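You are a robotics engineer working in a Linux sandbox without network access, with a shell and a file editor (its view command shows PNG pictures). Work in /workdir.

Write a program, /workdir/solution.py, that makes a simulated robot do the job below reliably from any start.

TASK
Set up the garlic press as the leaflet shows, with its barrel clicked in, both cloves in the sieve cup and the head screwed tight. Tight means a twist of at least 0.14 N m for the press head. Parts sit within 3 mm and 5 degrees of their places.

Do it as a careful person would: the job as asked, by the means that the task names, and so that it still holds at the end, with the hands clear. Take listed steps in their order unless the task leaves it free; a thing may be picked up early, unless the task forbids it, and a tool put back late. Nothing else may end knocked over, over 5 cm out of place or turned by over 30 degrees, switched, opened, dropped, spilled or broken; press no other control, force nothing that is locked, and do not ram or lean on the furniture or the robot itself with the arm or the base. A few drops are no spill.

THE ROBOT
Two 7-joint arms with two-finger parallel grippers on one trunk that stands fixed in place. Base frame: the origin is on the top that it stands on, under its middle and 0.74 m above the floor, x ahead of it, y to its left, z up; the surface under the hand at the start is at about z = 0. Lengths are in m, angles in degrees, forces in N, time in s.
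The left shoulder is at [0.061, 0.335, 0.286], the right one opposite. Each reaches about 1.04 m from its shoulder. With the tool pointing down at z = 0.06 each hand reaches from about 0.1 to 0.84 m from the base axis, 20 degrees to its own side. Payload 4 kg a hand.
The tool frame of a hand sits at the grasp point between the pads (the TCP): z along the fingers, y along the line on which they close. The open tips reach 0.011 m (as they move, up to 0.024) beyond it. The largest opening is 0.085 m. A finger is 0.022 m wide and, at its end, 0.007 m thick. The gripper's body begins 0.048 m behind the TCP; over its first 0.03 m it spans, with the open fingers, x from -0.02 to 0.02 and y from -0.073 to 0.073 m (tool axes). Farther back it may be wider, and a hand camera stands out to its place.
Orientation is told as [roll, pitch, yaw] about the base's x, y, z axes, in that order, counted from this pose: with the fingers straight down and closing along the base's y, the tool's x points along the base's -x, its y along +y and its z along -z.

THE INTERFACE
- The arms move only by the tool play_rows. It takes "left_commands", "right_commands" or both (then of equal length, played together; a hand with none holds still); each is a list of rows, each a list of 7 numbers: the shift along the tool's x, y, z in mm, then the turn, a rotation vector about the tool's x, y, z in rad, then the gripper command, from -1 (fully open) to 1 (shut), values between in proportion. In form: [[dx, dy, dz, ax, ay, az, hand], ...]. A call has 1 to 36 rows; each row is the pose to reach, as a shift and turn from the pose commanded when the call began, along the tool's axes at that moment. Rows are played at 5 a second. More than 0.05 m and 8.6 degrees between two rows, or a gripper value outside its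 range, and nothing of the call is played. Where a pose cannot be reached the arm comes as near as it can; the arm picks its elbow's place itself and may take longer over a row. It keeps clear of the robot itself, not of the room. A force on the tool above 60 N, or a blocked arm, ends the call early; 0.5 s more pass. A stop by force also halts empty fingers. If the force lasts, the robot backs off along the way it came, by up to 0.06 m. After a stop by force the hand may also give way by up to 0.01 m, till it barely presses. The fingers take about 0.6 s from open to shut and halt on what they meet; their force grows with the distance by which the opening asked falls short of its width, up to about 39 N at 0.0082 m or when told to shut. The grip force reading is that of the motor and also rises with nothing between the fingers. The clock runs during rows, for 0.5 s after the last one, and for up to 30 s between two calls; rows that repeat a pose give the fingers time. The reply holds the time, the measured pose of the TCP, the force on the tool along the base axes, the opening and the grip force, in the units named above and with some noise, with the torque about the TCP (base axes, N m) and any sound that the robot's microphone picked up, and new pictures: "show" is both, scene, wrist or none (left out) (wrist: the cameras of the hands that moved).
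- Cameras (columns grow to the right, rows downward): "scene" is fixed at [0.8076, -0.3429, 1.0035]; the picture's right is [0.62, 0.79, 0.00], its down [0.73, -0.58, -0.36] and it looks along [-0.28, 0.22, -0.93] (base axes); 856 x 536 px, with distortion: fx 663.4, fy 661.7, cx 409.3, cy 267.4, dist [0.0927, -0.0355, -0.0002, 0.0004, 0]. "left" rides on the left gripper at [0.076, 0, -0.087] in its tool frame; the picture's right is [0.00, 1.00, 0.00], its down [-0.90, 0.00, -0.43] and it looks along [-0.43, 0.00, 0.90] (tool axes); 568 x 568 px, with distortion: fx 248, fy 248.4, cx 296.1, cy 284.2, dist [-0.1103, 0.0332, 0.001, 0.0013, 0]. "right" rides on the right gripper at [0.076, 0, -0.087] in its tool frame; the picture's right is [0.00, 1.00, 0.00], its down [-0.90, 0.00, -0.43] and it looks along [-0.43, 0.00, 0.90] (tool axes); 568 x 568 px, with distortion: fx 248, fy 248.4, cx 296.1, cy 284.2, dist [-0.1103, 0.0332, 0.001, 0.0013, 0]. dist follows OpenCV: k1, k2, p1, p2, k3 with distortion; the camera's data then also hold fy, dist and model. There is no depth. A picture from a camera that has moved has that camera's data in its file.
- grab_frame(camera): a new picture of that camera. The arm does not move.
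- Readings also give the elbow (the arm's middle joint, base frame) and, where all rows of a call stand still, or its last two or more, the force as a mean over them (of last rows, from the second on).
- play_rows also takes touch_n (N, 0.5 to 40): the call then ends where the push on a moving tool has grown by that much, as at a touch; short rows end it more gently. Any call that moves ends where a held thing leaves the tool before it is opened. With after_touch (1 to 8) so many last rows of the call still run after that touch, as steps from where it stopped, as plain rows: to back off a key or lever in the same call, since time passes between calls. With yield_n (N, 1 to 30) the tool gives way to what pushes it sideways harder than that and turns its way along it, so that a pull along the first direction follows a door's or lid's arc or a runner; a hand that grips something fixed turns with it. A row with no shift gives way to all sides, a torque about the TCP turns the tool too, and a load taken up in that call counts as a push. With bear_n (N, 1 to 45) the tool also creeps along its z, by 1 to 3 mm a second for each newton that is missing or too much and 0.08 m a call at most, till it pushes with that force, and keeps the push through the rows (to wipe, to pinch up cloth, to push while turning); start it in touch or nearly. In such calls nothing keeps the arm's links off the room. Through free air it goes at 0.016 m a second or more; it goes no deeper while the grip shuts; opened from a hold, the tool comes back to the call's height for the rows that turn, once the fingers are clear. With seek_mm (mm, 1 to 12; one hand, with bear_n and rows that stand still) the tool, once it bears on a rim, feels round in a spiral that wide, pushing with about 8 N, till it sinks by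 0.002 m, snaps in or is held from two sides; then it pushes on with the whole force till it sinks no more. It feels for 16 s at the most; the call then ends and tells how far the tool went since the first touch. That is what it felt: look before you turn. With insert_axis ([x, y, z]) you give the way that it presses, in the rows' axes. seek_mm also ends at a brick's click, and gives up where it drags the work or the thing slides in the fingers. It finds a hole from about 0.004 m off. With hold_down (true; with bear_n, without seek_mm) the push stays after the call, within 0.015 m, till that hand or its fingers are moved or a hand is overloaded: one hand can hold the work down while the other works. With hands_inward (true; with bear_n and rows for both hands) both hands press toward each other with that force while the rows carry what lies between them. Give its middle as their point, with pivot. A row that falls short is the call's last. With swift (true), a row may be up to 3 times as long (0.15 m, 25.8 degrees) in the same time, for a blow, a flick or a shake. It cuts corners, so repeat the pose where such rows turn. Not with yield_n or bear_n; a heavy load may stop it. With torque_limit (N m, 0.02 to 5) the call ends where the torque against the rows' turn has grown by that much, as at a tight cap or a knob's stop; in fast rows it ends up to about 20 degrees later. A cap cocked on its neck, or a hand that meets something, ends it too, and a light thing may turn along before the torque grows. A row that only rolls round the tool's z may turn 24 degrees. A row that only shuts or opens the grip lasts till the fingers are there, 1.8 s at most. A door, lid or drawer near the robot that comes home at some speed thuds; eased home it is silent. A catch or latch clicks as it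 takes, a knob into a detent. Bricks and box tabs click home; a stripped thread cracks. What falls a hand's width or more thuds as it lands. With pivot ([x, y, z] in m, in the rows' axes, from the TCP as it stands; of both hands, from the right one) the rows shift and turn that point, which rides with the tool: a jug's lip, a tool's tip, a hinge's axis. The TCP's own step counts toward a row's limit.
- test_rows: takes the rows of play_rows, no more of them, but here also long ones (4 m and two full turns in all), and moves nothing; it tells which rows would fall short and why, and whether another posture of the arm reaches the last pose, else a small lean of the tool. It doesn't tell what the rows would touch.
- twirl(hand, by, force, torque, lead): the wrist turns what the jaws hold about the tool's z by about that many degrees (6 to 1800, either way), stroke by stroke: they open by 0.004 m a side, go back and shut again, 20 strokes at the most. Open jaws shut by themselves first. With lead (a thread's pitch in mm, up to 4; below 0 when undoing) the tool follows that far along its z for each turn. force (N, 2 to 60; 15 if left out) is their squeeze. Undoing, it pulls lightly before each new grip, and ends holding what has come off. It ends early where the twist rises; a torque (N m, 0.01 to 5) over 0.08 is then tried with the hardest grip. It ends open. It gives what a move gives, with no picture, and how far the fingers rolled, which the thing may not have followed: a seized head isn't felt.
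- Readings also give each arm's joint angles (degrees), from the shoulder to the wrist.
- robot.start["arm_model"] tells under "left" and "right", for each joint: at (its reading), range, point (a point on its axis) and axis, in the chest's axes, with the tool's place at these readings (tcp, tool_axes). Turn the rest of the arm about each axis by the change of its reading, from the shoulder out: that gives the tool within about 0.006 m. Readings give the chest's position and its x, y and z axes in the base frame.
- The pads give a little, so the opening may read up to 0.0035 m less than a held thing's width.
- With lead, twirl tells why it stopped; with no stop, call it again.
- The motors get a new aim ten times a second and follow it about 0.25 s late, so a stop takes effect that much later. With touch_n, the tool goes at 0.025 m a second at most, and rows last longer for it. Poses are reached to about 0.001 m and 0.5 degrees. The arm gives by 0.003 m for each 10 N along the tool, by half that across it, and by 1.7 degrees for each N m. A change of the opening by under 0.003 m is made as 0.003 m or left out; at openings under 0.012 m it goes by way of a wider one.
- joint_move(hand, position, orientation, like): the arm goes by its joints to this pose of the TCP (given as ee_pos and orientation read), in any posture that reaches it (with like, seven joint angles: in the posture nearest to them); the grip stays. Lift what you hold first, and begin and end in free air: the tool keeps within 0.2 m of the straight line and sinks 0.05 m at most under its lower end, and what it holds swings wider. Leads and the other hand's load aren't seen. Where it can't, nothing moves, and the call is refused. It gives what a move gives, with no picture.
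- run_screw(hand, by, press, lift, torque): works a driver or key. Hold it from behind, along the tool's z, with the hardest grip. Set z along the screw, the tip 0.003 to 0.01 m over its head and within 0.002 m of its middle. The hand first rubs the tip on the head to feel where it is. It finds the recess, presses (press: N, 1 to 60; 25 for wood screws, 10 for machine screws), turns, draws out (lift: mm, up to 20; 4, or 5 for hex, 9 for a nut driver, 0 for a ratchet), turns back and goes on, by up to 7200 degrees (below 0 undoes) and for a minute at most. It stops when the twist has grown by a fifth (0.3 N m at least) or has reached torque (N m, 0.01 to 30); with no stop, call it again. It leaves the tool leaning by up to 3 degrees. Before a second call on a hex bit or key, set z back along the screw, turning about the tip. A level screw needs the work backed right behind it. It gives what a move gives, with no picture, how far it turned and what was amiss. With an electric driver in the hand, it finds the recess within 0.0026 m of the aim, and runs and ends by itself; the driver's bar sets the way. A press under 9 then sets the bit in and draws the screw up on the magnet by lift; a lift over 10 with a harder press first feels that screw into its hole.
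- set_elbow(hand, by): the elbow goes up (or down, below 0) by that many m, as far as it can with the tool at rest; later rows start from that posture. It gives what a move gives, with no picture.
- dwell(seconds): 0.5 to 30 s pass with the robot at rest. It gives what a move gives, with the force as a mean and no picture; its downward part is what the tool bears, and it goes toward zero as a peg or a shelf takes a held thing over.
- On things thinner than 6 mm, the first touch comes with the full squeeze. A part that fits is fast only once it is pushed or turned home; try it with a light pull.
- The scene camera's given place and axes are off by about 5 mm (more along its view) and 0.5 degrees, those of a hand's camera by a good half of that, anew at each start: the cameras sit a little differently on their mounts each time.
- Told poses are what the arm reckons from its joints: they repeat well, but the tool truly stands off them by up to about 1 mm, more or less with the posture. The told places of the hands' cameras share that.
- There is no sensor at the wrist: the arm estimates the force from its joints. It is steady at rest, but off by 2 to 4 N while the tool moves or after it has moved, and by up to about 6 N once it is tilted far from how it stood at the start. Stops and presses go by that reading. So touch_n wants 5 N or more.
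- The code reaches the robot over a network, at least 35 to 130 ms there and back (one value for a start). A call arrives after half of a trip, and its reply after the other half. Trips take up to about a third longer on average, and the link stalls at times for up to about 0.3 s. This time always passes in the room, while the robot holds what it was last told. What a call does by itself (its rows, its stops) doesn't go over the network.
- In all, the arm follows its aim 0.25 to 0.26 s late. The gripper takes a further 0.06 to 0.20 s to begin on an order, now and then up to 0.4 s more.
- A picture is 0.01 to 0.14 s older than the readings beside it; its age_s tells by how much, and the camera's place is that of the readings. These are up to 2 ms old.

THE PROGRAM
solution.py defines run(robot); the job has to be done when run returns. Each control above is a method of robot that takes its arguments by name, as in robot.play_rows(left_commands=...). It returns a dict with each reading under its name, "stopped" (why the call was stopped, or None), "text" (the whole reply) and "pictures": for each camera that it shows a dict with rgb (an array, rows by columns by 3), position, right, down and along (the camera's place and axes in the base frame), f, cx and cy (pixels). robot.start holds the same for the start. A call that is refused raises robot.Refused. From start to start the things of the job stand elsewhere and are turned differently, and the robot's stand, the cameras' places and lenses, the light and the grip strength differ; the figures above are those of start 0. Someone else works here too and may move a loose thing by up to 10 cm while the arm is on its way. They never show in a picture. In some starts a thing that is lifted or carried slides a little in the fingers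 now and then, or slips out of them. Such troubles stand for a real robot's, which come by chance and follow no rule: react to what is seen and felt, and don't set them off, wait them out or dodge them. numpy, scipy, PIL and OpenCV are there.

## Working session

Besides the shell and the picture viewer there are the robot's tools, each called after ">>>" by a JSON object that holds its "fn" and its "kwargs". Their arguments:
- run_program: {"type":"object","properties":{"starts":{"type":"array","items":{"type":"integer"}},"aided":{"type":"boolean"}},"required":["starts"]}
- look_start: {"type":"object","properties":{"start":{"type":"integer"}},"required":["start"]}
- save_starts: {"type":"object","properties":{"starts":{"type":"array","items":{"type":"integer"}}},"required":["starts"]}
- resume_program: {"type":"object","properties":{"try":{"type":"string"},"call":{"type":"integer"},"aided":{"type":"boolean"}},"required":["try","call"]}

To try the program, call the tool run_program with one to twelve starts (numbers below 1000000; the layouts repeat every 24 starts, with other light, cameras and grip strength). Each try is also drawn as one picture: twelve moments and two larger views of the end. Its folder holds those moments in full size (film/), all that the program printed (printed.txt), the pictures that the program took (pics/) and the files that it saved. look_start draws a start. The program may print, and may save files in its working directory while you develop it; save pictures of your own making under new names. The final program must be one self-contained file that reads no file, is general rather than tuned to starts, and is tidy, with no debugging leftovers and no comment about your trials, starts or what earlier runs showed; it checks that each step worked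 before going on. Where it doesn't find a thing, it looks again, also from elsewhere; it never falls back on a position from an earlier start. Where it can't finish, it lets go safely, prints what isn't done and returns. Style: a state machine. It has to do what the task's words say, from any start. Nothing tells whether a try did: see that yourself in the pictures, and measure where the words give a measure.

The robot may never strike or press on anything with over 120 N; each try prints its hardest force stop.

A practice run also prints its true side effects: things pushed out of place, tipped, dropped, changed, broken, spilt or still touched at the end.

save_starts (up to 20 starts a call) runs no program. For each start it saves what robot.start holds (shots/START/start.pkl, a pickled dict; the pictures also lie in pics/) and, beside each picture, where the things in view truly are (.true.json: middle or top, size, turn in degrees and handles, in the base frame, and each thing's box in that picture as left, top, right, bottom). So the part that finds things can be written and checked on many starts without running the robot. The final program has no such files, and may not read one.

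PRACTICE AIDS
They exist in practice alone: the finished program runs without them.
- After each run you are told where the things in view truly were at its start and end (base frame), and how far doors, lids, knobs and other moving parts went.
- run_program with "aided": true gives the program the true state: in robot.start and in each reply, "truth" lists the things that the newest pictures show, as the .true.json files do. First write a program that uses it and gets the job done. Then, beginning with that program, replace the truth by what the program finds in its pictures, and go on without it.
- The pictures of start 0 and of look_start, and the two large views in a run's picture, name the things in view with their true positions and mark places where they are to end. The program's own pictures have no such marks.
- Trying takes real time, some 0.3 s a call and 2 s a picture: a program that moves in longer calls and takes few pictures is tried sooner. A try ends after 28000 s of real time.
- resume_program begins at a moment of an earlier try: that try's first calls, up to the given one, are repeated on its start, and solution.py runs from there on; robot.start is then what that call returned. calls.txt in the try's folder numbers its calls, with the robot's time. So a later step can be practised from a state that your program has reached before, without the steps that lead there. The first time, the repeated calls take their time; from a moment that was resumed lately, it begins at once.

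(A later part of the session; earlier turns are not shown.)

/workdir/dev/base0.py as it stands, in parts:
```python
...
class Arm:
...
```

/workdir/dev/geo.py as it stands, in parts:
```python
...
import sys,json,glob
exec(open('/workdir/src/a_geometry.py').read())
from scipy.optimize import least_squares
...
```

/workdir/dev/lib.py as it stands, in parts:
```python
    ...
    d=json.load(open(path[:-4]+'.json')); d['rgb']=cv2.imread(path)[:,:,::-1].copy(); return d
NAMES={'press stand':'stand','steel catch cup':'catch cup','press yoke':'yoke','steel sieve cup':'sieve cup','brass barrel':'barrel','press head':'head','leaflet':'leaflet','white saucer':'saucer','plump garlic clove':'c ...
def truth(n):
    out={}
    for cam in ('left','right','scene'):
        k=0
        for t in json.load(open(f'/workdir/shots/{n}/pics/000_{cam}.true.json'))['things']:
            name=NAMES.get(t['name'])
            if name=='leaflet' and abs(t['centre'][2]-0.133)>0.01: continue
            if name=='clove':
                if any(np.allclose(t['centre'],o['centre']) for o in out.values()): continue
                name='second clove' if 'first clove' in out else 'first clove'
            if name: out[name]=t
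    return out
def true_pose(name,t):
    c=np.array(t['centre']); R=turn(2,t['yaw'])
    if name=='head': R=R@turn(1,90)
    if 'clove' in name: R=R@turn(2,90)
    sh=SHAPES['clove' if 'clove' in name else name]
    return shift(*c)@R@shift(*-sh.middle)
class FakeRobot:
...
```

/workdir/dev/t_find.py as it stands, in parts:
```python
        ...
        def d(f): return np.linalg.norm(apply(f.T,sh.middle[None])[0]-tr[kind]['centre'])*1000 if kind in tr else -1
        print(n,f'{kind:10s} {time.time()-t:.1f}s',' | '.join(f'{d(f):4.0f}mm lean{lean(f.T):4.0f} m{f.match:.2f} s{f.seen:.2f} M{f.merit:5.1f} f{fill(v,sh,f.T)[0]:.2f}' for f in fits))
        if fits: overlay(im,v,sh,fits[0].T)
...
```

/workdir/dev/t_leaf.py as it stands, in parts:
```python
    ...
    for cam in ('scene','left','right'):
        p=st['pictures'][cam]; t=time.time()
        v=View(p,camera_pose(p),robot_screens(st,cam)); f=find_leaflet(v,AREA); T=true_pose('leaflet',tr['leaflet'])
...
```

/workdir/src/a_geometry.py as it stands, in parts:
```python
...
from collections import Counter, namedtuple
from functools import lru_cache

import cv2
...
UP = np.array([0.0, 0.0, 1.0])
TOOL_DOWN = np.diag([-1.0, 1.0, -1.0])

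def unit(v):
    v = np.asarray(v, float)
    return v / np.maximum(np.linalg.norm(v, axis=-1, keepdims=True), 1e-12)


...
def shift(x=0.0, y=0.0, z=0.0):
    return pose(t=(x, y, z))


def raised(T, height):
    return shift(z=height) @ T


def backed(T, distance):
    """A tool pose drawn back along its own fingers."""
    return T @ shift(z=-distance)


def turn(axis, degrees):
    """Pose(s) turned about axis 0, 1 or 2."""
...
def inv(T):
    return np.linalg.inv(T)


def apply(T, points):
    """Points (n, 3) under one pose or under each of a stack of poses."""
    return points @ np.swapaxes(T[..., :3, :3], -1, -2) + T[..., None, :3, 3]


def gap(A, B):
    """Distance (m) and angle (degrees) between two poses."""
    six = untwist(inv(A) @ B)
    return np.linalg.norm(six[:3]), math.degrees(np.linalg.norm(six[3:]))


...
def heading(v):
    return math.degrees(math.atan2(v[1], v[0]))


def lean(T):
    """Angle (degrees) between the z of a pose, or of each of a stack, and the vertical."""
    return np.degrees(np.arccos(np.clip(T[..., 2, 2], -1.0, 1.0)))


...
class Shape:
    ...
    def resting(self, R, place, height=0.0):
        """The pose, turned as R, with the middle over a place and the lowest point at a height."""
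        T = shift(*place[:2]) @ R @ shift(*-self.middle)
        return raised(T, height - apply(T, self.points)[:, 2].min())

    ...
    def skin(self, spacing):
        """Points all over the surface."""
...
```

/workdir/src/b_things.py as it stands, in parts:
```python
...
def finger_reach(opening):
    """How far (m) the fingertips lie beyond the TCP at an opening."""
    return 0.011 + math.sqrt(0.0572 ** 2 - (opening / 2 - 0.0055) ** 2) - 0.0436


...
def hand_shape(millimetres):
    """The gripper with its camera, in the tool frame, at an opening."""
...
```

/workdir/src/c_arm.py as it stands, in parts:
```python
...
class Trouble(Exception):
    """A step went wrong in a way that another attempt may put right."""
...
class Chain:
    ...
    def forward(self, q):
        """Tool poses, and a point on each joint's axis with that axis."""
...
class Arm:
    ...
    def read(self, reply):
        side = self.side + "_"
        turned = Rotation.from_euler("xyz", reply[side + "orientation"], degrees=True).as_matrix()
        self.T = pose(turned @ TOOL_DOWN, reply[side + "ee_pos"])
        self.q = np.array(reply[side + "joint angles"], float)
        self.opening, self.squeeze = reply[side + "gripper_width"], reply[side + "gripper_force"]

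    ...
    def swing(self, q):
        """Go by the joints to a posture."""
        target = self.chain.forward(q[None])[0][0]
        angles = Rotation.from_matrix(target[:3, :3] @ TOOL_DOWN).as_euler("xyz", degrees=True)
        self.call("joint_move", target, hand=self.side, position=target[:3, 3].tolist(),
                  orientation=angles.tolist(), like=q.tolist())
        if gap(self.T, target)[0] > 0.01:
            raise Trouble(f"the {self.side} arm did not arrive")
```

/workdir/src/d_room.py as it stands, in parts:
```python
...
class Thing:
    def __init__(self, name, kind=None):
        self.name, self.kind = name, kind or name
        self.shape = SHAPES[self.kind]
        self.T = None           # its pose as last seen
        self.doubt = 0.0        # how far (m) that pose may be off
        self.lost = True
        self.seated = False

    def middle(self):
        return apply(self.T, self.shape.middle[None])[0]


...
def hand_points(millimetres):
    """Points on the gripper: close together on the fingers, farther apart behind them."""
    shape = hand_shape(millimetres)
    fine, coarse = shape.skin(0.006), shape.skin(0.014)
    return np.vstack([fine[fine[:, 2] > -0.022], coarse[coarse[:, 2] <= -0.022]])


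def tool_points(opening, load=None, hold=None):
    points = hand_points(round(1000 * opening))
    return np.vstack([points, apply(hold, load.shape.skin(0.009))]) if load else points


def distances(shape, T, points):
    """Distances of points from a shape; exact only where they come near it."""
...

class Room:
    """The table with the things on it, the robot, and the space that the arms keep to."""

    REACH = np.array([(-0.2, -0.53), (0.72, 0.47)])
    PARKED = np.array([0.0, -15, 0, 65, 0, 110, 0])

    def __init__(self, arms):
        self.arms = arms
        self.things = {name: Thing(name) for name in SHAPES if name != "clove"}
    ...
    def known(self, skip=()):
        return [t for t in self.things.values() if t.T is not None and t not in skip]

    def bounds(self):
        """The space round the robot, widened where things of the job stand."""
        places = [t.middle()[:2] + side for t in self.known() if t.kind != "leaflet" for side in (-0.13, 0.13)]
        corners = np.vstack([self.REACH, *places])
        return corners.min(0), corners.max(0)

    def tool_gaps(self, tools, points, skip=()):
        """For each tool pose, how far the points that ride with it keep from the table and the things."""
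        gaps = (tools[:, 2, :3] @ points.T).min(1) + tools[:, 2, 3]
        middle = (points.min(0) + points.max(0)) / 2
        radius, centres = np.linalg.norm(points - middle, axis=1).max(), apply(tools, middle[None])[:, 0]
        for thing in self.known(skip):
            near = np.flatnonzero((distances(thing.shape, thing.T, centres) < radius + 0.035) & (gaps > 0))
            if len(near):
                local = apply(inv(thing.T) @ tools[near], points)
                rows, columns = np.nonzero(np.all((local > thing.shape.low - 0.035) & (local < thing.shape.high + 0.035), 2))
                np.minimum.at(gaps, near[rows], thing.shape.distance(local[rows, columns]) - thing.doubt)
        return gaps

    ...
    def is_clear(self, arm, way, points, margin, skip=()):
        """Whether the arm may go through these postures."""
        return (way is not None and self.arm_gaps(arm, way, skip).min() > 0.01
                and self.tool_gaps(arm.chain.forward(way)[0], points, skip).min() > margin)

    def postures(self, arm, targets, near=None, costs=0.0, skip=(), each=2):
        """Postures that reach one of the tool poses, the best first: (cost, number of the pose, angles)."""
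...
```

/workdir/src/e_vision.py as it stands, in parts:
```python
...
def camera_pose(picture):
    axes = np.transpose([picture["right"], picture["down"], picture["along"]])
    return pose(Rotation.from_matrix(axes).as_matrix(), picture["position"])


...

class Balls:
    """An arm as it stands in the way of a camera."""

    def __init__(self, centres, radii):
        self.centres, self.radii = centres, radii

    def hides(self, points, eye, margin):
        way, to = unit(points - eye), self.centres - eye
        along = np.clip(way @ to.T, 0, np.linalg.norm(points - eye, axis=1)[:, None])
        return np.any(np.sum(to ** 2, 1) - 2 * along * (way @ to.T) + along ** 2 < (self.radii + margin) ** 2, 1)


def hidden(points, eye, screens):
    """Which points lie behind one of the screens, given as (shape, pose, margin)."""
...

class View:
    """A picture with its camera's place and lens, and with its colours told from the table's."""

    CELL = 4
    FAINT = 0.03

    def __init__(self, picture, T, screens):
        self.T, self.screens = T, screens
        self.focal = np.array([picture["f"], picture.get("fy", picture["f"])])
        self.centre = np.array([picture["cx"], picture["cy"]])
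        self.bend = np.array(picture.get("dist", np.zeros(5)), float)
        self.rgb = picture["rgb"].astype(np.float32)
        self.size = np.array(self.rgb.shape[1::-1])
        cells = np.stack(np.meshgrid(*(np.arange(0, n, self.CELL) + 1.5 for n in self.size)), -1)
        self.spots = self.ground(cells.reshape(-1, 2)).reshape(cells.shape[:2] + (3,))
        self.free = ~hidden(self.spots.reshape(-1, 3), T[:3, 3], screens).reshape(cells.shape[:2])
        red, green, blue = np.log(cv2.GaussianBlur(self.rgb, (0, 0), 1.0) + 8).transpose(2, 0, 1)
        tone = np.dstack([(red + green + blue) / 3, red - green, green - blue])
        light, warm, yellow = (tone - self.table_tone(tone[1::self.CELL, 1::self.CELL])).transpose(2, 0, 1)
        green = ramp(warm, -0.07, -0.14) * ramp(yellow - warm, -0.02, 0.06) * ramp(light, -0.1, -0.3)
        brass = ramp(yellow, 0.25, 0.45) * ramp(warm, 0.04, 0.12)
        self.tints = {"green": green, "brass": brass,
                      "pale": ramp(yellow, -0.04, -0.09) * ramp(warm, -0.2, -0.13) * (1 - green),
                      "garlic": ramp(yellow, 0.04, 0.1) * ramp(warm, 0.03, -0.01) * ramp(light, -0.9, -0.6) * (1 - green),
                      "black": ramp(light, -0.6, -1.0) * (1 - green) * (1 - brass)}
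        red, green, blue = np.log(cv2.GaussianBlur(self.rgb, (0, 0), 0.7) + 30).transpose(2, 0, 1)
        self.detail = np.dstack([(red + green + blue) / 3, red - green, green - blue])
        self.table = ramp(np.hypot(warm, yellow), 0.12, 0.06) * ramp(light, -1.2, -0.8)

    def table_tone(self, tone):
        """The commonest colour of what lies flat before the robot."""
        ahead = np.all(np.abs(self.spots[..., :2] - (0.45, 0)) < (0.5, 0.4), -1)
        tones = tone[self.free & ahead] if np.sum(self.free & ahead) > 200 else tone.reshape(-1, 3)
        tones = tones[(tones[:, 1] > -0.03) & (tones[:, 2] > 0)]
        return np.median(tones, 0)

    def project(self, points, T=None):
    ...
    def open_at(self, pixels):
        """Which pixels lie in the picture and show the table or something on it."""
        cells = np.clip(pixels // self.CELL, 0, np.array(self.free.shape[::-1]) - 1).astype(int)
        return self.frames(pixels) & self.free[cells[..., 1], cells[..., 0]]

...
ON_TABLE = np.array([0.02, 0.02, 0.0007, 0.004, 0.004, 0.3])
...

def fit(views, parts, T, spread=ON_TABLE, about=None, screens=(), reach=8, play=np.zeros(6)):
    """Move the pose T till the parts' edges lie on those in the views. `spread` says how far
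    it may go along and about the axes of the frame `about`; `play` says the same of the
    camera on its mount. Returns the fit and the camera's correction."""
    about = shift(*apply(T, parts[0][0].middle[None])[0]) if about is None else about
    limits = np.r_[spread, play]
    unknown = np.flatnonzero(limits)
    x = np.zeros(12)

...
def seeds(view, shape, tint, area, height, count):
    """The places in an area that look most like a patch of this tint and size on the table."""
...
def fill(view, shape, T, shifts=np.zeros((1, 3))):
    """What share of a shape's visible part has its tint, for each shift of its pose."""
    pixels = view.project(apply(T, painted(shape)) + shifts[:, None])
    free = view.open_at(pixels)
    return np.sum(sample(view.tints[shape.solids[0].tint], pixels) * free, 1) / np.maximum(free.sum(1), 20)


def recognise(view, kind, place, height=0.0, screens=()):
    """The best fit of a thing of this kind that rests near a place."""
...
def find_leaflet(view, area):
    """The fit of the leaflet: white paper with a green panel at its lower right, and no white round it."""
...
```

```bash
cd /workdir; git init -q 2>/dev/null; cat > src/f_eyes.py <<'E'


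class Eyes:
    """Takes pictures and keeps the room's record of the things up to date."""

    AREA = np.array([(-0.1, -0.62), (1.08, 0.6)])
    IN_HAND = np.array([0.003, 0.0005, 0.002, 0.008, 0.05, 0.008])
    MOUNT_PLAY = np.array([0.004, 0.004, 0.004, 0.01, 0.01, 0.01])

    def __init__(self, robot, room):
        self.robot, self.room = robot, room

    def look(self, arm=None):
        """A new view from an arm's camera, or from the scene camera."""
        camera = arm.side if arm else "scene"
        reply = self.robot.grab_frame(camera=camera)
        for each in self.room.arms:
            each.read(reply)
        picture = reply["pictures"][camera]
        view = View(picture, arm.T @ arm.mount if arm else camera_pose(picture), self.room.screens(arm))
        view.error = (0.004 if arm.calibrated else 0.03) if arm else 0.02
        return view

    def in_front(self, thing):
        """What may hide a thing."""
        return [(t.shape, t.T, min(t.doubt, 0.003)) for t in self.room.known((thing,))
                if not t.lost and t.kind not in ("leaflet", "saucer")]

    def note(self, view, thing, T):
        """Take over a pose, unless the record holds a better one that agrees with it."""
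        way = view.T[:3, 3] - T[:3, 3]
        doubt = view.error * np.linalg.norm(way) / max(unit(way)[2], 0.3)
        if thing.lost or doubt < 1.5 * thing.doubt or gap(thing.T, T)[0] > 2 * doubt + 0.002:
            self.room.put(thing, T, doubt)

    def follow(self, view, thing):
        """Look for a thing where the record has it. True: it is there. False: it is gone.
        None: this view can't tell."""
        scale = view.scale(thing.middle())
        reach = np.clip(scale * (thing.doubt + 0.003) + view.error * view.focal[0], 4, 20)
        if not view.open_at(view.project(thing.middle()[None]))[0] and thing.shape.radius < 0.05:
            return None
        parts = self.room.parts(thing)
        screens = [] if len(parts) > 1 else self.in_front(thing)
        found = fit([view], parts, thing.T, screens=screens, reach=reach)[0]
        if found.seen < 0.4 or scale * thing.shape.radius < 8:
            return None
        if found.match < 0.55 or fill(view, thing.shape, found.T)[0] < 0.1:
            return False if found.seen > 0.7 else None
        self.note(view, thing, found.T)
        return True

    def search(self, view, wanted, least=0.6):
        """Look all over a view for lost things. The best fits claim their places first."""
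        things = self.room.things
        if things["leaflet"] in wanted:
            found = find_leaflet(view, self.AREA)
            if found.merit > 0.33 and found.match > 0.45 and found.seen > 0.4:
                self.note(view, things["leaflet"], found.T)
                view.screen(things["leaflet"].shape, found.T, 0.01)
        for kinds in (("stand", "yoke", "saucer"), ("catch cup", "sieve cup", "barrel", "head"), ("clove",)):
            finds = []
            for kind in {thing.kind for thing in wanted} & set(kinds):
                shape = SHAPES[kind]
                for height, area in self.room.supports(kind, self.AREA):
                    for place in seeds(view, shape, shape.solids[0].tint, area, height, 4):
                        if self.room.support(kind, place) == height:
                            finds.append((recognise(view, kind, place, height), kind))
            for found, kind in sorted(finds, key=lambda find: -find[0].merit):
                thing = next((t for t in wanted if t.kind == kind and t.lost), None)
                if thing and found.match > least and found.seen > 0.45 and self.room.has_room(thing, found.T):
                    self.note(view, thing, found.T)

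    def update(self, view, wanted=None):
        """Check all things against a view, and look for those that have gone and for the wanted one.
        Returns the things that the view shows."""
        loose = self.room.loose()
        seen = {t: self.follow(view, t) for t in loose if not t.lost and t.kind != "leaflet"}
        missing = [t for t in loose if seen.get(t) is False or t is wanted and t.lost]
        for thing in missing:
            thing.lost = True
        self.search(view, missing)
        return [t for t in loose if seen.get(t) or t in missing and not t.lost]

    def in_hand(self, view, arm):
        """Measure how the held thing sits in the fingers."""
        thing = arm.load
        tries = [fit([view], [(thing.shape, FLAT)], arm.T @ guess @ arm.hold, self.IN_HAND, arm.T,
                     self.in_front(thing), ignoring=thing.shape)[0]
                 for guess in (FLAT, shift(z=0.005), turn(1, 8), turn(1, -8))]
        found = max(tries, key=lambda f: f.merit * (1.1 if f is tries[0] else 1))
        if found.match < 0.45:
            raise Trouble(f"the {thing.name} isn't seen in the fingers")
        arm.hold = inv(arm.T) @ found.T
        thing.T = found.T

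    def calibrate(self, arm, views):
        """Work out how the camera sits on its mount, from views of the stand."""
        stand = self.room.things["stand"]
        found, correction = fit(views, self.room.parts(stand), stand.T, reach=14, play=self.MOUNT_PLAY)
        if found.match < 0.55:
            raise Trouble("the views of the stand don't agree")
        arm.mount, arm.calibrated = arm.mount @ correction, True
        self.room.put(stand, found.T, 0.001)
        for view in views:
            view.T, view.error = view.T @ correction, 0.004
            self.update(view)
E
cat > src/g_plans.py <<'E'


# ----------------------------------------------------------------------------
# Grips, and plans to take a part to its seat
# ----------------------------------------------------------------------------

# For each part, the height of its origin over the table: where it first meets the press,
# where the fingers let it go, and where it ends.
Seat = namedtuple("Seat", "entry release home spins")
ANY_SPIN, BOTH_WAYS = np.arange(0, 360, 15), np.array([0, 180])
SEATS = {"catch cup": Seat(0.021, 0.015, 0.015, ANY_SPIN), "yoke": Seat(0.093, 0.075, 0.075, BOTH_WAYS),
         "barrel": Seat(0.080, 0.058, 0.058, ANY_SPIN), "sieve cup": Seat(0.116, 0.088, 0.061, ANY_SPIN),
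         "clove": Seat(0.123, 0.122, 0.070, ANY_SPIN), "head": Seat(0.116, 0.109, 0.105, BOTH_WAYS)}

# `at` is the tool's pose in the part's frame, good under each of the `spins` about the part's z.
Grip = namedtuple("Grip", "at width opening spins seats cost")


def make_grip(kind, tip, tilt, width, spins, seats, cost=0.0, spare=16, about=0):
    """A grip with the middle of the fingertips at `tip` (mm), leaning about the closing line."""
    at = backed(shift(*np.array(tip) / 1000) @ turn(2, about) @ turn(1, tilt) @ TOOL_DOWN, finger_reach(width / 1000))
    opening = min(width + spare, 85)
    points = np.vstack([hand_points(round(width + 3))] + [hand_points(round(opening)) - back * UP for back in (0, 0.015)])
    clear = distances(SHAPES[kind], FLAT, apply(turn(2, spins) @ at, points)).min(1) > 0.0002
    return Grip(at, width / 1000, opening / 1000, np.array(spins)[clear], seats, cost + (tilt / 90) ** 2)


def round_grips(kind, width, level, tilts, seats_up_to=-1, cost=0.0):
    """Grips across a round part; the pads reach down (from below: up) to the level."""
    for tilt in tilts:
        sine = math.sin(math.radians(tilt))
        tip = (-8 * sine, 0, level + 11 * abs(sine) * (1 if abs(tilt) <= 90 else -1))
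        yield make_grip(kind, tip, tilt, width, ANY_SPIN, abs(tilt) <= seats_up_to, cost)


@lru_cache(None)
def grips(kind):
    above, below = np.arange(-90, 91, 15), np.r_[105:181:15, -165:-104:15]
    if kind == "catch cup":
        found = [*round_grips(kind, 53, 13, above, 30), *round_grips(kind, 53, 28, below)]
    elif kind == "sieve cup":
        found = [*round_grips(kind, 40, 30, above, 45), *round_grips(kind, 40, 20, below)]
    elif kind == "barrel":
        found = [*round_grips(kind, 46.6, 27.5, above, 0), *round_grips(kind, 58, 35, below)]
    elif kind == "head":
        found = [make_grip(kind, (0, 0, 4.8), 0, 54, BOTH_WAYS, True),
                 *round_grips(kind, 25.2, 16.5, (45, 60, 75, 90, -60, -75, -90)),
                 *round_grips(kind, 54, 17, below, cost=0.5), *round_grips(kind, 54, -3, (75, 90, -75, -90), cost=0.5)]
    elif kind == "yoke":
        found = []
        for tilt in range(-60, 61, 15):
            sine, cosine = math.sin(math.radians(tilt)), math.cos(math.radians(tilt))
            along, level = -11 * np.sign(tilt) * cosine, -3.5 + 11 * abs(sine)
            found.append(make_grip(kind, (along, 0, level), tilt, 72, BOTH_WAYS, abs(tilt) <= 30))
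            for end in (1, -1):
                found.append(make_grip(kind, (54 * end + along, 0, level), tilt, 32, BOTH_WAYS, False, 0.6))
                found.append(make_grip(kind, (48 * end, along / 2, level), tilt, 52, BOTH_WAYS, False, 0.8, about=90))
    else:
        found = [make_grip(kind, (-3, 0, level + 6 * abs(math.sin(math.radians(tilt)))), tilt, 14.5, BOTH_WAYS, True,
                           cost + abs(about) / 30, 10, about)
                 for level, cost in ((-4, 0.0), (-2.5, 0.4), (-1, 1.2)) for tilt in (0, 15, -15, 30, -30)
                 for about in (0, 15, -15)]
    return [grip for grip in found if len(grip.spins)]


# `hold` is the part's pose in the tool frame; `target` is where the part is to be put.
Pick = namedtuple("Pick", "cost arm grip hold hover")
Place = namedtuple("Place", "cost target hover seats")


class Planner:
    """Chooses an arm and a grip, and where to put a part down if it needs another grip."""

    APPROACH = 0.09
    LIFT = 0.035

    def __init__(self, room):
        self.room = room
        self.failed = []        # tool poses of picks that went wrong

    def picks(self, arm, part, allowed):
        """The ways for an arm to take the part, the best first."""
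        room, tools, costs, used = self.room, [], [], []
        for grip in allowed:
            poses = part.T @ turn(2, grip.spins) @ grip.at
            poses = poses[(lean(poses) > 95) & (np.abs(poses[:, 2, 1]) < 0.72)]
            gaps = room.tool_gaps(poses, jaw_points(grip), (part,)) if len(poses) else np.zeros(0)
            for T, clearance in zip(poses[gaps > 0.0005], gaps[gaps > 0.0005]):
                tools.append(T)
                used.append(grip)
                costs.append(grip.cost + ((180 - lean(T)) / 60) ** 2 + 6 * T[2, 1] ** 2 + max(0, 1 - clearance / 0.008)
                             + sum(1.5 for F in self.failed if np.abs(F - T).max() < 0.05))
        if not tools:
            return
        for cost, number, q in room.postures(arm, np.array(tools), arm.q, np.array(costs), (part,)):
            T, grip = tools[number], used[number]
            way, hold = arm.chain.follow(q, backed(T, self.APPROACH)), inv(T) @ part.T
            if (room.is_clear(arm, way, tool_points(grip.opening), 0.0, (part,))
                    and room.is_clear(arm, arm.chain.follow(q, raised(T, self.LIFT)), tool_points(grip.width), 0.0, (part,))):
                yield Pick(cost, arm, grip, hold, way[-1])

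    def best_place(self, arm, part, grip, hold, near, targets, costs, rise, seats):
        """The best of the targets that the arm can lower the held part to from `rise` above."""
        room, tools = self.room, targets @ inv(hold)
        gaps = room.tool_gaps(tools, jaw_points(grip), (part,))
        good = np.flatnonzero(gaps > 0.0003)
        costs = costs + np.maximum(0, 1 - gaps / 0.008) + 0.5 * (tools[:, 2, 0] < -0.3)
        for cost, number, q in room.postures(arm, tools[good], near, costs[good], (part,)) if len(good) else ():
            T = tools[good[number]]
            way = arm.chain.follow(q, raised(T, rise))
            if (room.is_clear(arm, way, tool_points(grip.width), 0.0, (part,))
                    and room.is_clear(arm, arm.chain.follow(q, backed(T, 0.06)), tool_points(grip.opening), 0.0, (part,))
                    and (not seats or part.kind not in ("barrel", "head") or self.can_spin(arm, part, q))):
                return Place(cost, targets[good[number]], way[-1], seats)
        return None

    def can_spin(self, arm, part, q):
        """Whether the wrist is free to turn as far as this part needs."""
        start, by = (-170, 340) if part.kind == "head" else (q[6], -64 * np.sign(q[6]))
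        way = np.c_[np.tile(q[:6], (18, 1)), start + np.linspace(0, by, 18)]
        return self.room.is_clear(arm, way, tool_points(WIDE)[tool_points(WIDE)[:, 2] < 0], 0.0, (part,))

    def seat_place(self, arm, part, grip, hold, near):
        seat, spin = SEATS[part.kind], heading((inv(grip.at) @ inv(hold))[:3, 0]) * 0
        targets = self.room.things["stand"].T @ shift(z=seat.release) @ turn(2, seat.spins + spin)
        return self.best_place(arm, part, grip, hold, near, targets, np.zeros(len(targets)),
                               max(seat.entry, 0.09) + 0.025 - seat.release, True)

    def table_place(self, arm, part, grip, hold, near, leans):
        """A free spot to put the part down at, with its axis at one of the leans."""
        closing = turn(2, 90 - heading(inv(hold)[:3, 1]))
        spots = self.room.free_spots(part)
        for side in leans:
            poses = np.array([part.shape.resting(turn(2, yaw) @ turn(1, side) @ closing, spot)
                              for spot, _ in spots for yaw in ANY_SPIN])
            if len(poses) and self.room.tool_gaps(poses[:1] @ inv(hold), jaw_points(grip), self.room.known())[0] > 0.0003:
                costs = np.repeat([cost for _, cost in spots], len(ANY_SPIN))
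                place = self.best_place(arm, part, grip, hold, near, poses, costs, self.LIFT, False)
                if place:
                    return place
        return None

    def lying(self, part):
        leans = [lean(part.T)] if 45 < lean(part.T) < 135 else [lean(R) for R, _ in RESTS[part.kind][1:2]]
        return leans + [-side for side in leans]

    def plan(self, part, extra):
        """The pick and the place: at the seat if that can be done, else upright on a handy spot,
        else lying there. `extra` is each arm's added cost."""
        every = grips(part.kind)
        stages = [([g for g in every if g.seats], None), ([g for g in every if g.at[2, 2] < -0.2], [0]),
                  (every, self.lying(part))]
        for allowed, leans in stages:
            plans = []
            for arm in sorted(self.room.arms, key=extra.get):
                hopeless, count = set(), 0
                for pick in islice(self.picks(arm, part, allowed), 25):
                    if count == 3 or plans and pick.cost + extra[arm] > min(cost for cost, *_ in plans):
                        break
                    if id(pick.grip) not in hopeless:
                        choice = (arm, part, pick.grip, pick.hold, pick.hover)
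                        place = self.seat_place(*choice) if leans is None else self.table_place(*choice, leans)
                        if place:
                            plans.append((pick.cost + place.cost + extra[arm], pick, place))
                            count += 1
                        else:
                            hopeless.add(id(pick.grip))
            if plans:
                return min(plans, key=lambda plan: plan[0])[1:]
        raise Trouble(f"no way to take the {part.name}")


def jaw_points(grip):
    """Points on the gripper both open and closed on the part."""
    closed = tool_points(grip.width)
    return np.vstack([tool_points(grip.opening), closed[closed[:, 2] > 0.005]])
E
python - <<'E'
p='/workdir/src/a_geometry.py'; s=open(p).read()
s=s.replace("from functools import lru_cache\n","from enum import Enum\nfrom functools import lru_cache\nfrom itertools import islice\n")
open(p,'w').write(s)

p='/workdir/src/e_vision.py'; s=open(p).read()
a=s.index('class Balls:'); b=s.index('class View:')
balls=s[a:b]; s=s[:a]+s[b:]
s=s.replace('''        self.T, self.screens = T, screens
''','''        self.T, self.screens = T, []
        self.error = 0.0        # how far (m) a place seen 1 m away may be off
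''')
s=s.replace('''        self.free = ~hidden(self.spots.reshape(-1, 3), T[:3, 3], screens).reshape(cells.shape[:2])
''','''        self.free = np.ones(cells.shape[:2], bool)
        for screen in screens:
            self.screen(*screen)
''')
s=s.replace('''    def table_tone(''','''    def screen(self, *screen):
        """Take note of something that stands before the table."""
        self.screens.append(screen)
        self.free[self.free] = ~hidden(self.spots[self.free], self.T[:3, 3], [screen])

    def table_tone(''')
s=s.replace('''def fit(views, parts, T, spread=ON_TABLE, about=None, screens=(), reach=8, play=np.zeros(6)):''','''def fit(views, parts, T, spread=ON_TABLE, about=None, screens=(), reach=8, play=np.zeros(6)):''')
open(p,'w').write(s)
p='/workdir/src/f_eyes.py'; s=open(p).read()
s=s.replace('''self.IN_HAND, arm.T,
                     self.in_front(thing), ignoring=thing.shape)[0]''','''self.IN_HAND, arm.T, self.in_front(thing))[0]''')
s=s.replace('''        screens = [] if len(parts) > 1 else self.in_front(thing)
        found = fit([view], parts, thing.T, screens=screens, reach=reach)[0]''','''        found = fit([view], parts, thing.T, screens=self.in_front(thing), reach=reach)[0]''')
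s=s.replace('''                if not t.lost and t.kind not in ("leaflet", "saucer")]''','''                if not t.lost and t.kind not in ("leaflet", "saucer") and not (t.seated and thing.kind == "stand")]''')
open(p,'w').write(s)

p='/workdir/src/g_plans.py'; s=open(p).read()
s=s.replace('''        seat, spin = SEATS[part.kind], heading((inv(grip.at) @ inv(hold))[:3, 0]) * 0
        targets = self.room.things["stand"].T @ shift(z=seat.release) @ turn(2, seat.spins + spin)''','''        seat = SEATS[part.kind]
        targets = self.room.things["stand"].T @ shift(z=seat.release) @ turn(2, seat.spins)''')
s=s.replace('''        targets = self.room.things["stand"].T @ shift(z=seat.release) @ turn(2, seat.spins)''','''        targets = self.room.things["stand"].T @ shift(z=seat.release) @ turn(2, seat.spins)''')
open(p,'w').write(s)

p='/workdir/src/d_room.py'; s=open(p).read()
s=s.replace('''class Room:''',balls+'''class Room:''')
s=s.replace('''        self.seated = False

''','''        self.seated = False     # whether it is in its place on the stand

''')
s=s.replace('''    def bounds(self):''','''    def loose(self):
        """The things that stand by themselves."""
        return [t for t in self.things.values() if not t.seated and all(t is not arm.load for arm in self.arms)]

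    def parts(self, thing):
        """A thing's shape, for the stand with those of the parts seated on it, in its own frame."""
        riders = [t for t in self.known() if t.seated and thing.kind == "stand" and t.kind != "clove"]
        return [(t.shape, inv(thing.T) @ t.T) for t in [thing] + riders]

    def put(self, thing, T, doubt):
        """Record where a thing is; seated parts go with the stand."""
        for rider in self.known():
            if rider.seated and thing.kind == "stand":
                rider.T = T @ inv(thing.T) @ rider.T
        thing.T, thing.doubt, thing.lost = T, doubt, False

    def platforms(self, kind):
        """What a thing of this kind can lie on other than the table: (height, pose, half sizes)."""
        stand, saucer, yoke = (self.things[name] for name in ("stand", "saucer", "yoke"))
        if kind in ("stand", "saucer"):
            return []
        found = [(0.015, stand.T, (0.085, 0.055))] if not stand.lost else []
        if kind == "clove" and not saucer.lost:
            found.append((0.004, saucer.T, (0.045, 0.045)))
        if kind == "clove" and yoke.seated:
            found.append((0.08, yoke.T, (0.07, 0.035)))
        return found

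    def supports(self, kind, area):
        """The heights and areas where a thing of this kind may lie."""
        return [(0.0, area)] + [(height, T[:2, 3] + np.outer((-1, 1), (1, 1)) * np.hypot(*half))
                                for height, T, half in self.platforms(kind)]

    def rests_at(self, kind, place, height):
        """Whether there is something at that height under a place."""
        under = [h for h, T, half in self.platforms(kind) if np.all(np.abs(apply(inv(T), place[None])[0, :2]) < half)]
        return height in under or not under and height == 0

    def has_room(self, thing, T):
        """Whether a thing could be at a pose without going through another."""
        points = apply(T, thing.shape.skin(0.009))
        return all(np.mean(distances(t.shape, t.T, points) < 0.002) < 0.25 and
                   np.linalg.norm(apply(T, thing.shape.middle[None])[0] - t.middle()) > 0.01
                   for t in self.known((thing,)) if not t.lost and (thing.kind, t.kind) != ("clove", "saucer"))

    def screens(self, looking=None):
        """What stands between a camera and the table: (shape, pose, margin)."""
        found = [(MAST, FLAT, 0.01)] + [(t.shape, t.T, 0.01) for t in self.known() if t.kind == "leaflet"]
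        for arm in self.arms:
            balls = arm.chain.balls(*arm.chain.forward(arm.q[None])[:2])[0]
            count = LINKS - 1 if arm is looking else len(balls)
            found.append((Balls(np.vstack([balls[0] * [1, 1, 0.2], balls[:count]]), np.r_[BALLS[0], BALLS[:count]]), FLAT, 0.005))
        if looking:
            found.append((hand_shape(round(1000 * looking.opening)), looking.T, 0.002))
        return found

    def free_spots(self, part):
        """Some clear spots of the table to put a part down on, with their costs."""
        spots = np.stack(np.meshgrid(np.arange(0.12, 0.73, 0.02), np.arange(-0.34, 0.37, 0.02), [0.03]), -1).reshape(-1, 3)
        clear = np.min([distances(t.shape, t.T, spots) - t.doubt for t in self.known((part,))]
                       + [distances(MAST, FLAT, spots)], 0) - part.shape.radius
        spans = np.array([np.linalg.norm(spots[:, :2] - arm.chain.shoulder[:2], axis=1) for arm in self.arms])
        stand = self.things["stand"].middle()
        handy = np.abs(spans - 0.48) + 0.3 * np.array([np.linalg.norm(stand[:2] - arm.chain.shoulder[:2]) > 0.68
                                                       for arm in self.arms])[:, None]
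        cost = (3 * np.linalg.norm(spots - stand, axis=1) + 2 * np.linalg.norm(spots - part.middle(), axis=1)
                + 3 * np.maximum(0, 1 - clear / 0.07) + 20 * np.maximum(0, handy.min(0) - 0.12))
        cost[(clear < 0.02) | (spans.min(0) < 0.17)] = np.inf
        chosen = []
        while len(chosen) < 6 and np.isfinite(cost.min()):
            chosen.append((spots[cost.argmin()], cost.min()))
            cost[np.linalg.norm(spots - chosen[-1][0], axis=1) < 0.07] = np.inf
        return chosen

    def bounds(self):''')
s=s.replace('''        gaps = (tools[:, 2, :3] @ points.T).min(1) + tools[:, 2, 3]
''','''        floor = 0.28 if self.things["leaflet"].T is None else 0.0
        gaps = (tools[:, 2, :3] @ points.T).min(1) + tools[:, 2, 3] - floor
''')
open(p,'w').write(s)
p='/workdir/src/f_eyes.py'; s=open(p).read()
s=s.replace("if self.room.support(kind, place) == height:","if self.room.rests_at(kind, place, height):")
open(p,'w').write(s)
E
cat >> dev/lib.py <<'E'
def true_room(n,doubt=0.001):
    st=start(n); rb=FakeRobot(st); arms=[Arm(rb,s,None) for s in('left','right')]; room=Room(arms)
    tr={}
    for m in (n%24,n%24+24):
        if m<40: tr.update(truth(m))
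    for k,t in tr.items():
        T=true_pose(k,t)
        if 'clove' in k: T[2,3]=0.0112
        else: T[2,3]-=apply(T,room.things[k].shape.points)[:,2].min()
        room.put(room.things[k],T,0.01 if k=='leaflet' else doubt)
    return room
def set_q(arm,q): arm.q=np.array(q,float); arm.T=arm.aim=arm.chain.forward(arm.q[None])[0][0]
E
cat > dev/t_plan.py <<'E'
from lib import *
t=time.time()
for k in SEATS: g=grips(k); print(k,len(g),sum(len(x.spins) for x in g),sum(x.seats for x in g),round(time.time()-t,1))
for n in map(int,sys.argv[1:]):
    room=true_room(n); P=Planner(room)
    for a in room.arms: set_q(a,Room.PARKED)
    extra={a:0.0 for a in room.arms}
    for name in ['catch cup','yoke','barrel','sieve cup','first clove','second clove','head']:
        part=room.things[name]; out=[]
        for step in range(4):
            t=time.time()
            try: pick,place=P.plan(part,extra)
            except Trouble as e: out.append('FAIL '+str(e)); break
            tool=part.T@inv(pick.hold)
            out.append(f"{pick.arm.side[0]} w{1000*pick.grip.width:.0f} a{lean(pick.grip.at)*-1+180:.0f} tilt{180-lean(tool):.0f} c{pick.cost:.1f}+{place.cost:.1f} "+('SEAT' if place.seats else f'({place.target[0,3]:.2f},{place.target[1,3]:.2f}) lean{lean(place.target):.0f}')+f' {time.time()-t:.1f}s')
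            extra={a:0.0 if a is pick.arm else 1.5 for a in room.arms}
            room.put(part,place.target,0.001)
            if place.seats: break
        print(n,f'{name:12s}',' -> '.join(out),flush=True)
        room.put(part,room.things['stand'].T@shift(z=SEATS[part.kind].home),0.0); part.seated=True
E
cd dev; python t_plan.py 0 2 19
```

```text
Traceback (most recent call last):
  File "/workdir/dev/t_plan.py", line 3, in <module>
    for k in SEATS: g=grips(k); print(k,len(g),sum(len(x.spins) for x in g),sum(x.seats for x in g),round(time.time()-t,1))
                      ~~~~~^^^
  File "/workdir/src/g_plans.py", line 40, in grips
    found = [*round_grips(kind, 53, 13, above, 30), *round_grips(kind, 53, 28, below)]
            ^^^^^^^^^^^^^^^^^^^^^^^^^^^^^^^^^^^^^^^^^^^^^^^^^^^^^^^^^^^^^^^^^^^^^^^^^^
  File "/workdir/src/g_plans.py", line 33, in round_grips
    yield make_grip(kind, tip, tilt, width, ANY_SPIN, abs(tilt) <= seats_up_to, cost)
          ~~~~~~~~~^^^^^^^^^^^^^^^^^^^^^^^^^^^^^^^^^^^^^^^^^^^^^^^^^^^^^^^^^^^^^^^^^^
  File "/workdir/src/g_plans.py", line 21, in make_grip
    at = backed(shift(*np.array(tip) / 1000) @ turn(2, about) @ turn(1, tilt) @ TOOL_DOWN, finger_reach(width / 1000))
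                ~~~~~~~~~~~~~~~~~~~~~~~~~~~~~~~~~~~~~~~~~~~~~~~~~~~~~~~~~~~~~~^~~~~~~~~~~
ValueError: matmul: Input operand 1 has a mismatch in its core dimension 0, with gufunc signature (n?,k),(k,m?)->(n?,m?) (size 3 is different from 4)
```

```bash
cd /workdir; sed -i 's/^TOOL_DOWN = np.diag(\[-1.0, 1.0, -1.0\])/TOOL_DOWN = np.diag([-1.0, 1.0, -1.0, 1.0])/' src/a_geometry.py; sed -i 's/turned @ TOOL_DOWN,/turned @ TOOL_DOWN[:3, :3],/; s/Rotation.from_matrix(target\[:3, :3\] @ TOOL_DOWN)/Rotation.from_matrix((target @ TOOL_DOWN)[:3, :3])/' src/c_arm.py; cd dev; python t_plan.py 0 2 19
```

```text
catch cup 24 576 5 0.6
yoke 32 64 5 1.7
barrel 24 576 1 2.9
sieve cup 24 576 7 3.3
clove 45 72 45 3.7
head 23 490 1 4.9
0 catch cup    r w53 a15 tilt15 c0.7+0.6 SEAT 0.9s
0 yoke         r w72 a0 tilt0 c1.6+0.9 SEAT 0.5s
0 barrel       r w47 a0 tilt0 c0.6+0.7 SEAT 0.4s
0 sieve cup    r w40 a15 tilt15 c0.7+1.2 SEAT 0.5s
0 first clove  r w14 a15 tilt15 c3.8+1.0 SEAT 0.7s
0 second clove r w14 a15 tilt15 c2.7+1.1 SEAT 0.5s
0 head         r w25 a75 tilt33 c3.8+3.4 (0.64,-0.18) lean0 0.8s -> r w54 a0 tilt0 c1.1+1.4 SEAT 0.2s
2 catch cup    l w53 a15 tilt15 c0.9+0.7 SEAT 0.7s
2 yoke         l w72 a0 tilt0 c1.9+1.0 SEAT 0.2s
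2 barrel       l w47 a0 tilt0 c1.4+0.8 SEAT 0.3s
2 sieve cup    r w40 a45 tilt45 c1.8+1.6 SEAT 1.2s
2 first clove  l w14 a30 tilt30 c5.8+1.4 SEAT 0.2s
2 second clove r w14 a15 tilt15 c2.5+1.4 SEAT 0.6s
2 head         r w54 a135 tilt45 c4.0+1.8 (0.27,-0.24) lean90 0.5s -> l w25 a75 tilt21 c2.7+3.1 (0.34,-0.20) lean0 1.0s -> l w54 a0 tilt0 c1.3+1.2 SEAT 0.3s
19 catch cup    r w53 a15 tilt15 c1.0+0.7 SEAT 0.5s
19 yoke         r w72 a45 tilt45 c2.8+4.5 (0.54,-0.02) lean0 1.1s -> r w72 a0 tilt0 c1.5+0.2 SEAT 0.3s
19 barrel       r w47 a0 tilt0 c0.8+0.6 SEAT 0.3s
19 sieve cup    r w40 a0 tilt0 c0.7+1.1 SEAT 0.4s
19 first clove  r w14 a0 tilt0 c3.1+0.8 SEAT 0.5s
19 second clove r w14 a0 tilt0 c2.2+1.0 SEAT 0.5s
19 head         r w25 a75 tilt33 c3.7+3.5 (0.58,-0.04) lean0 0.5s -> r w54 a0 tilt0 c1.1+0.7 SEAT 0.2s
```

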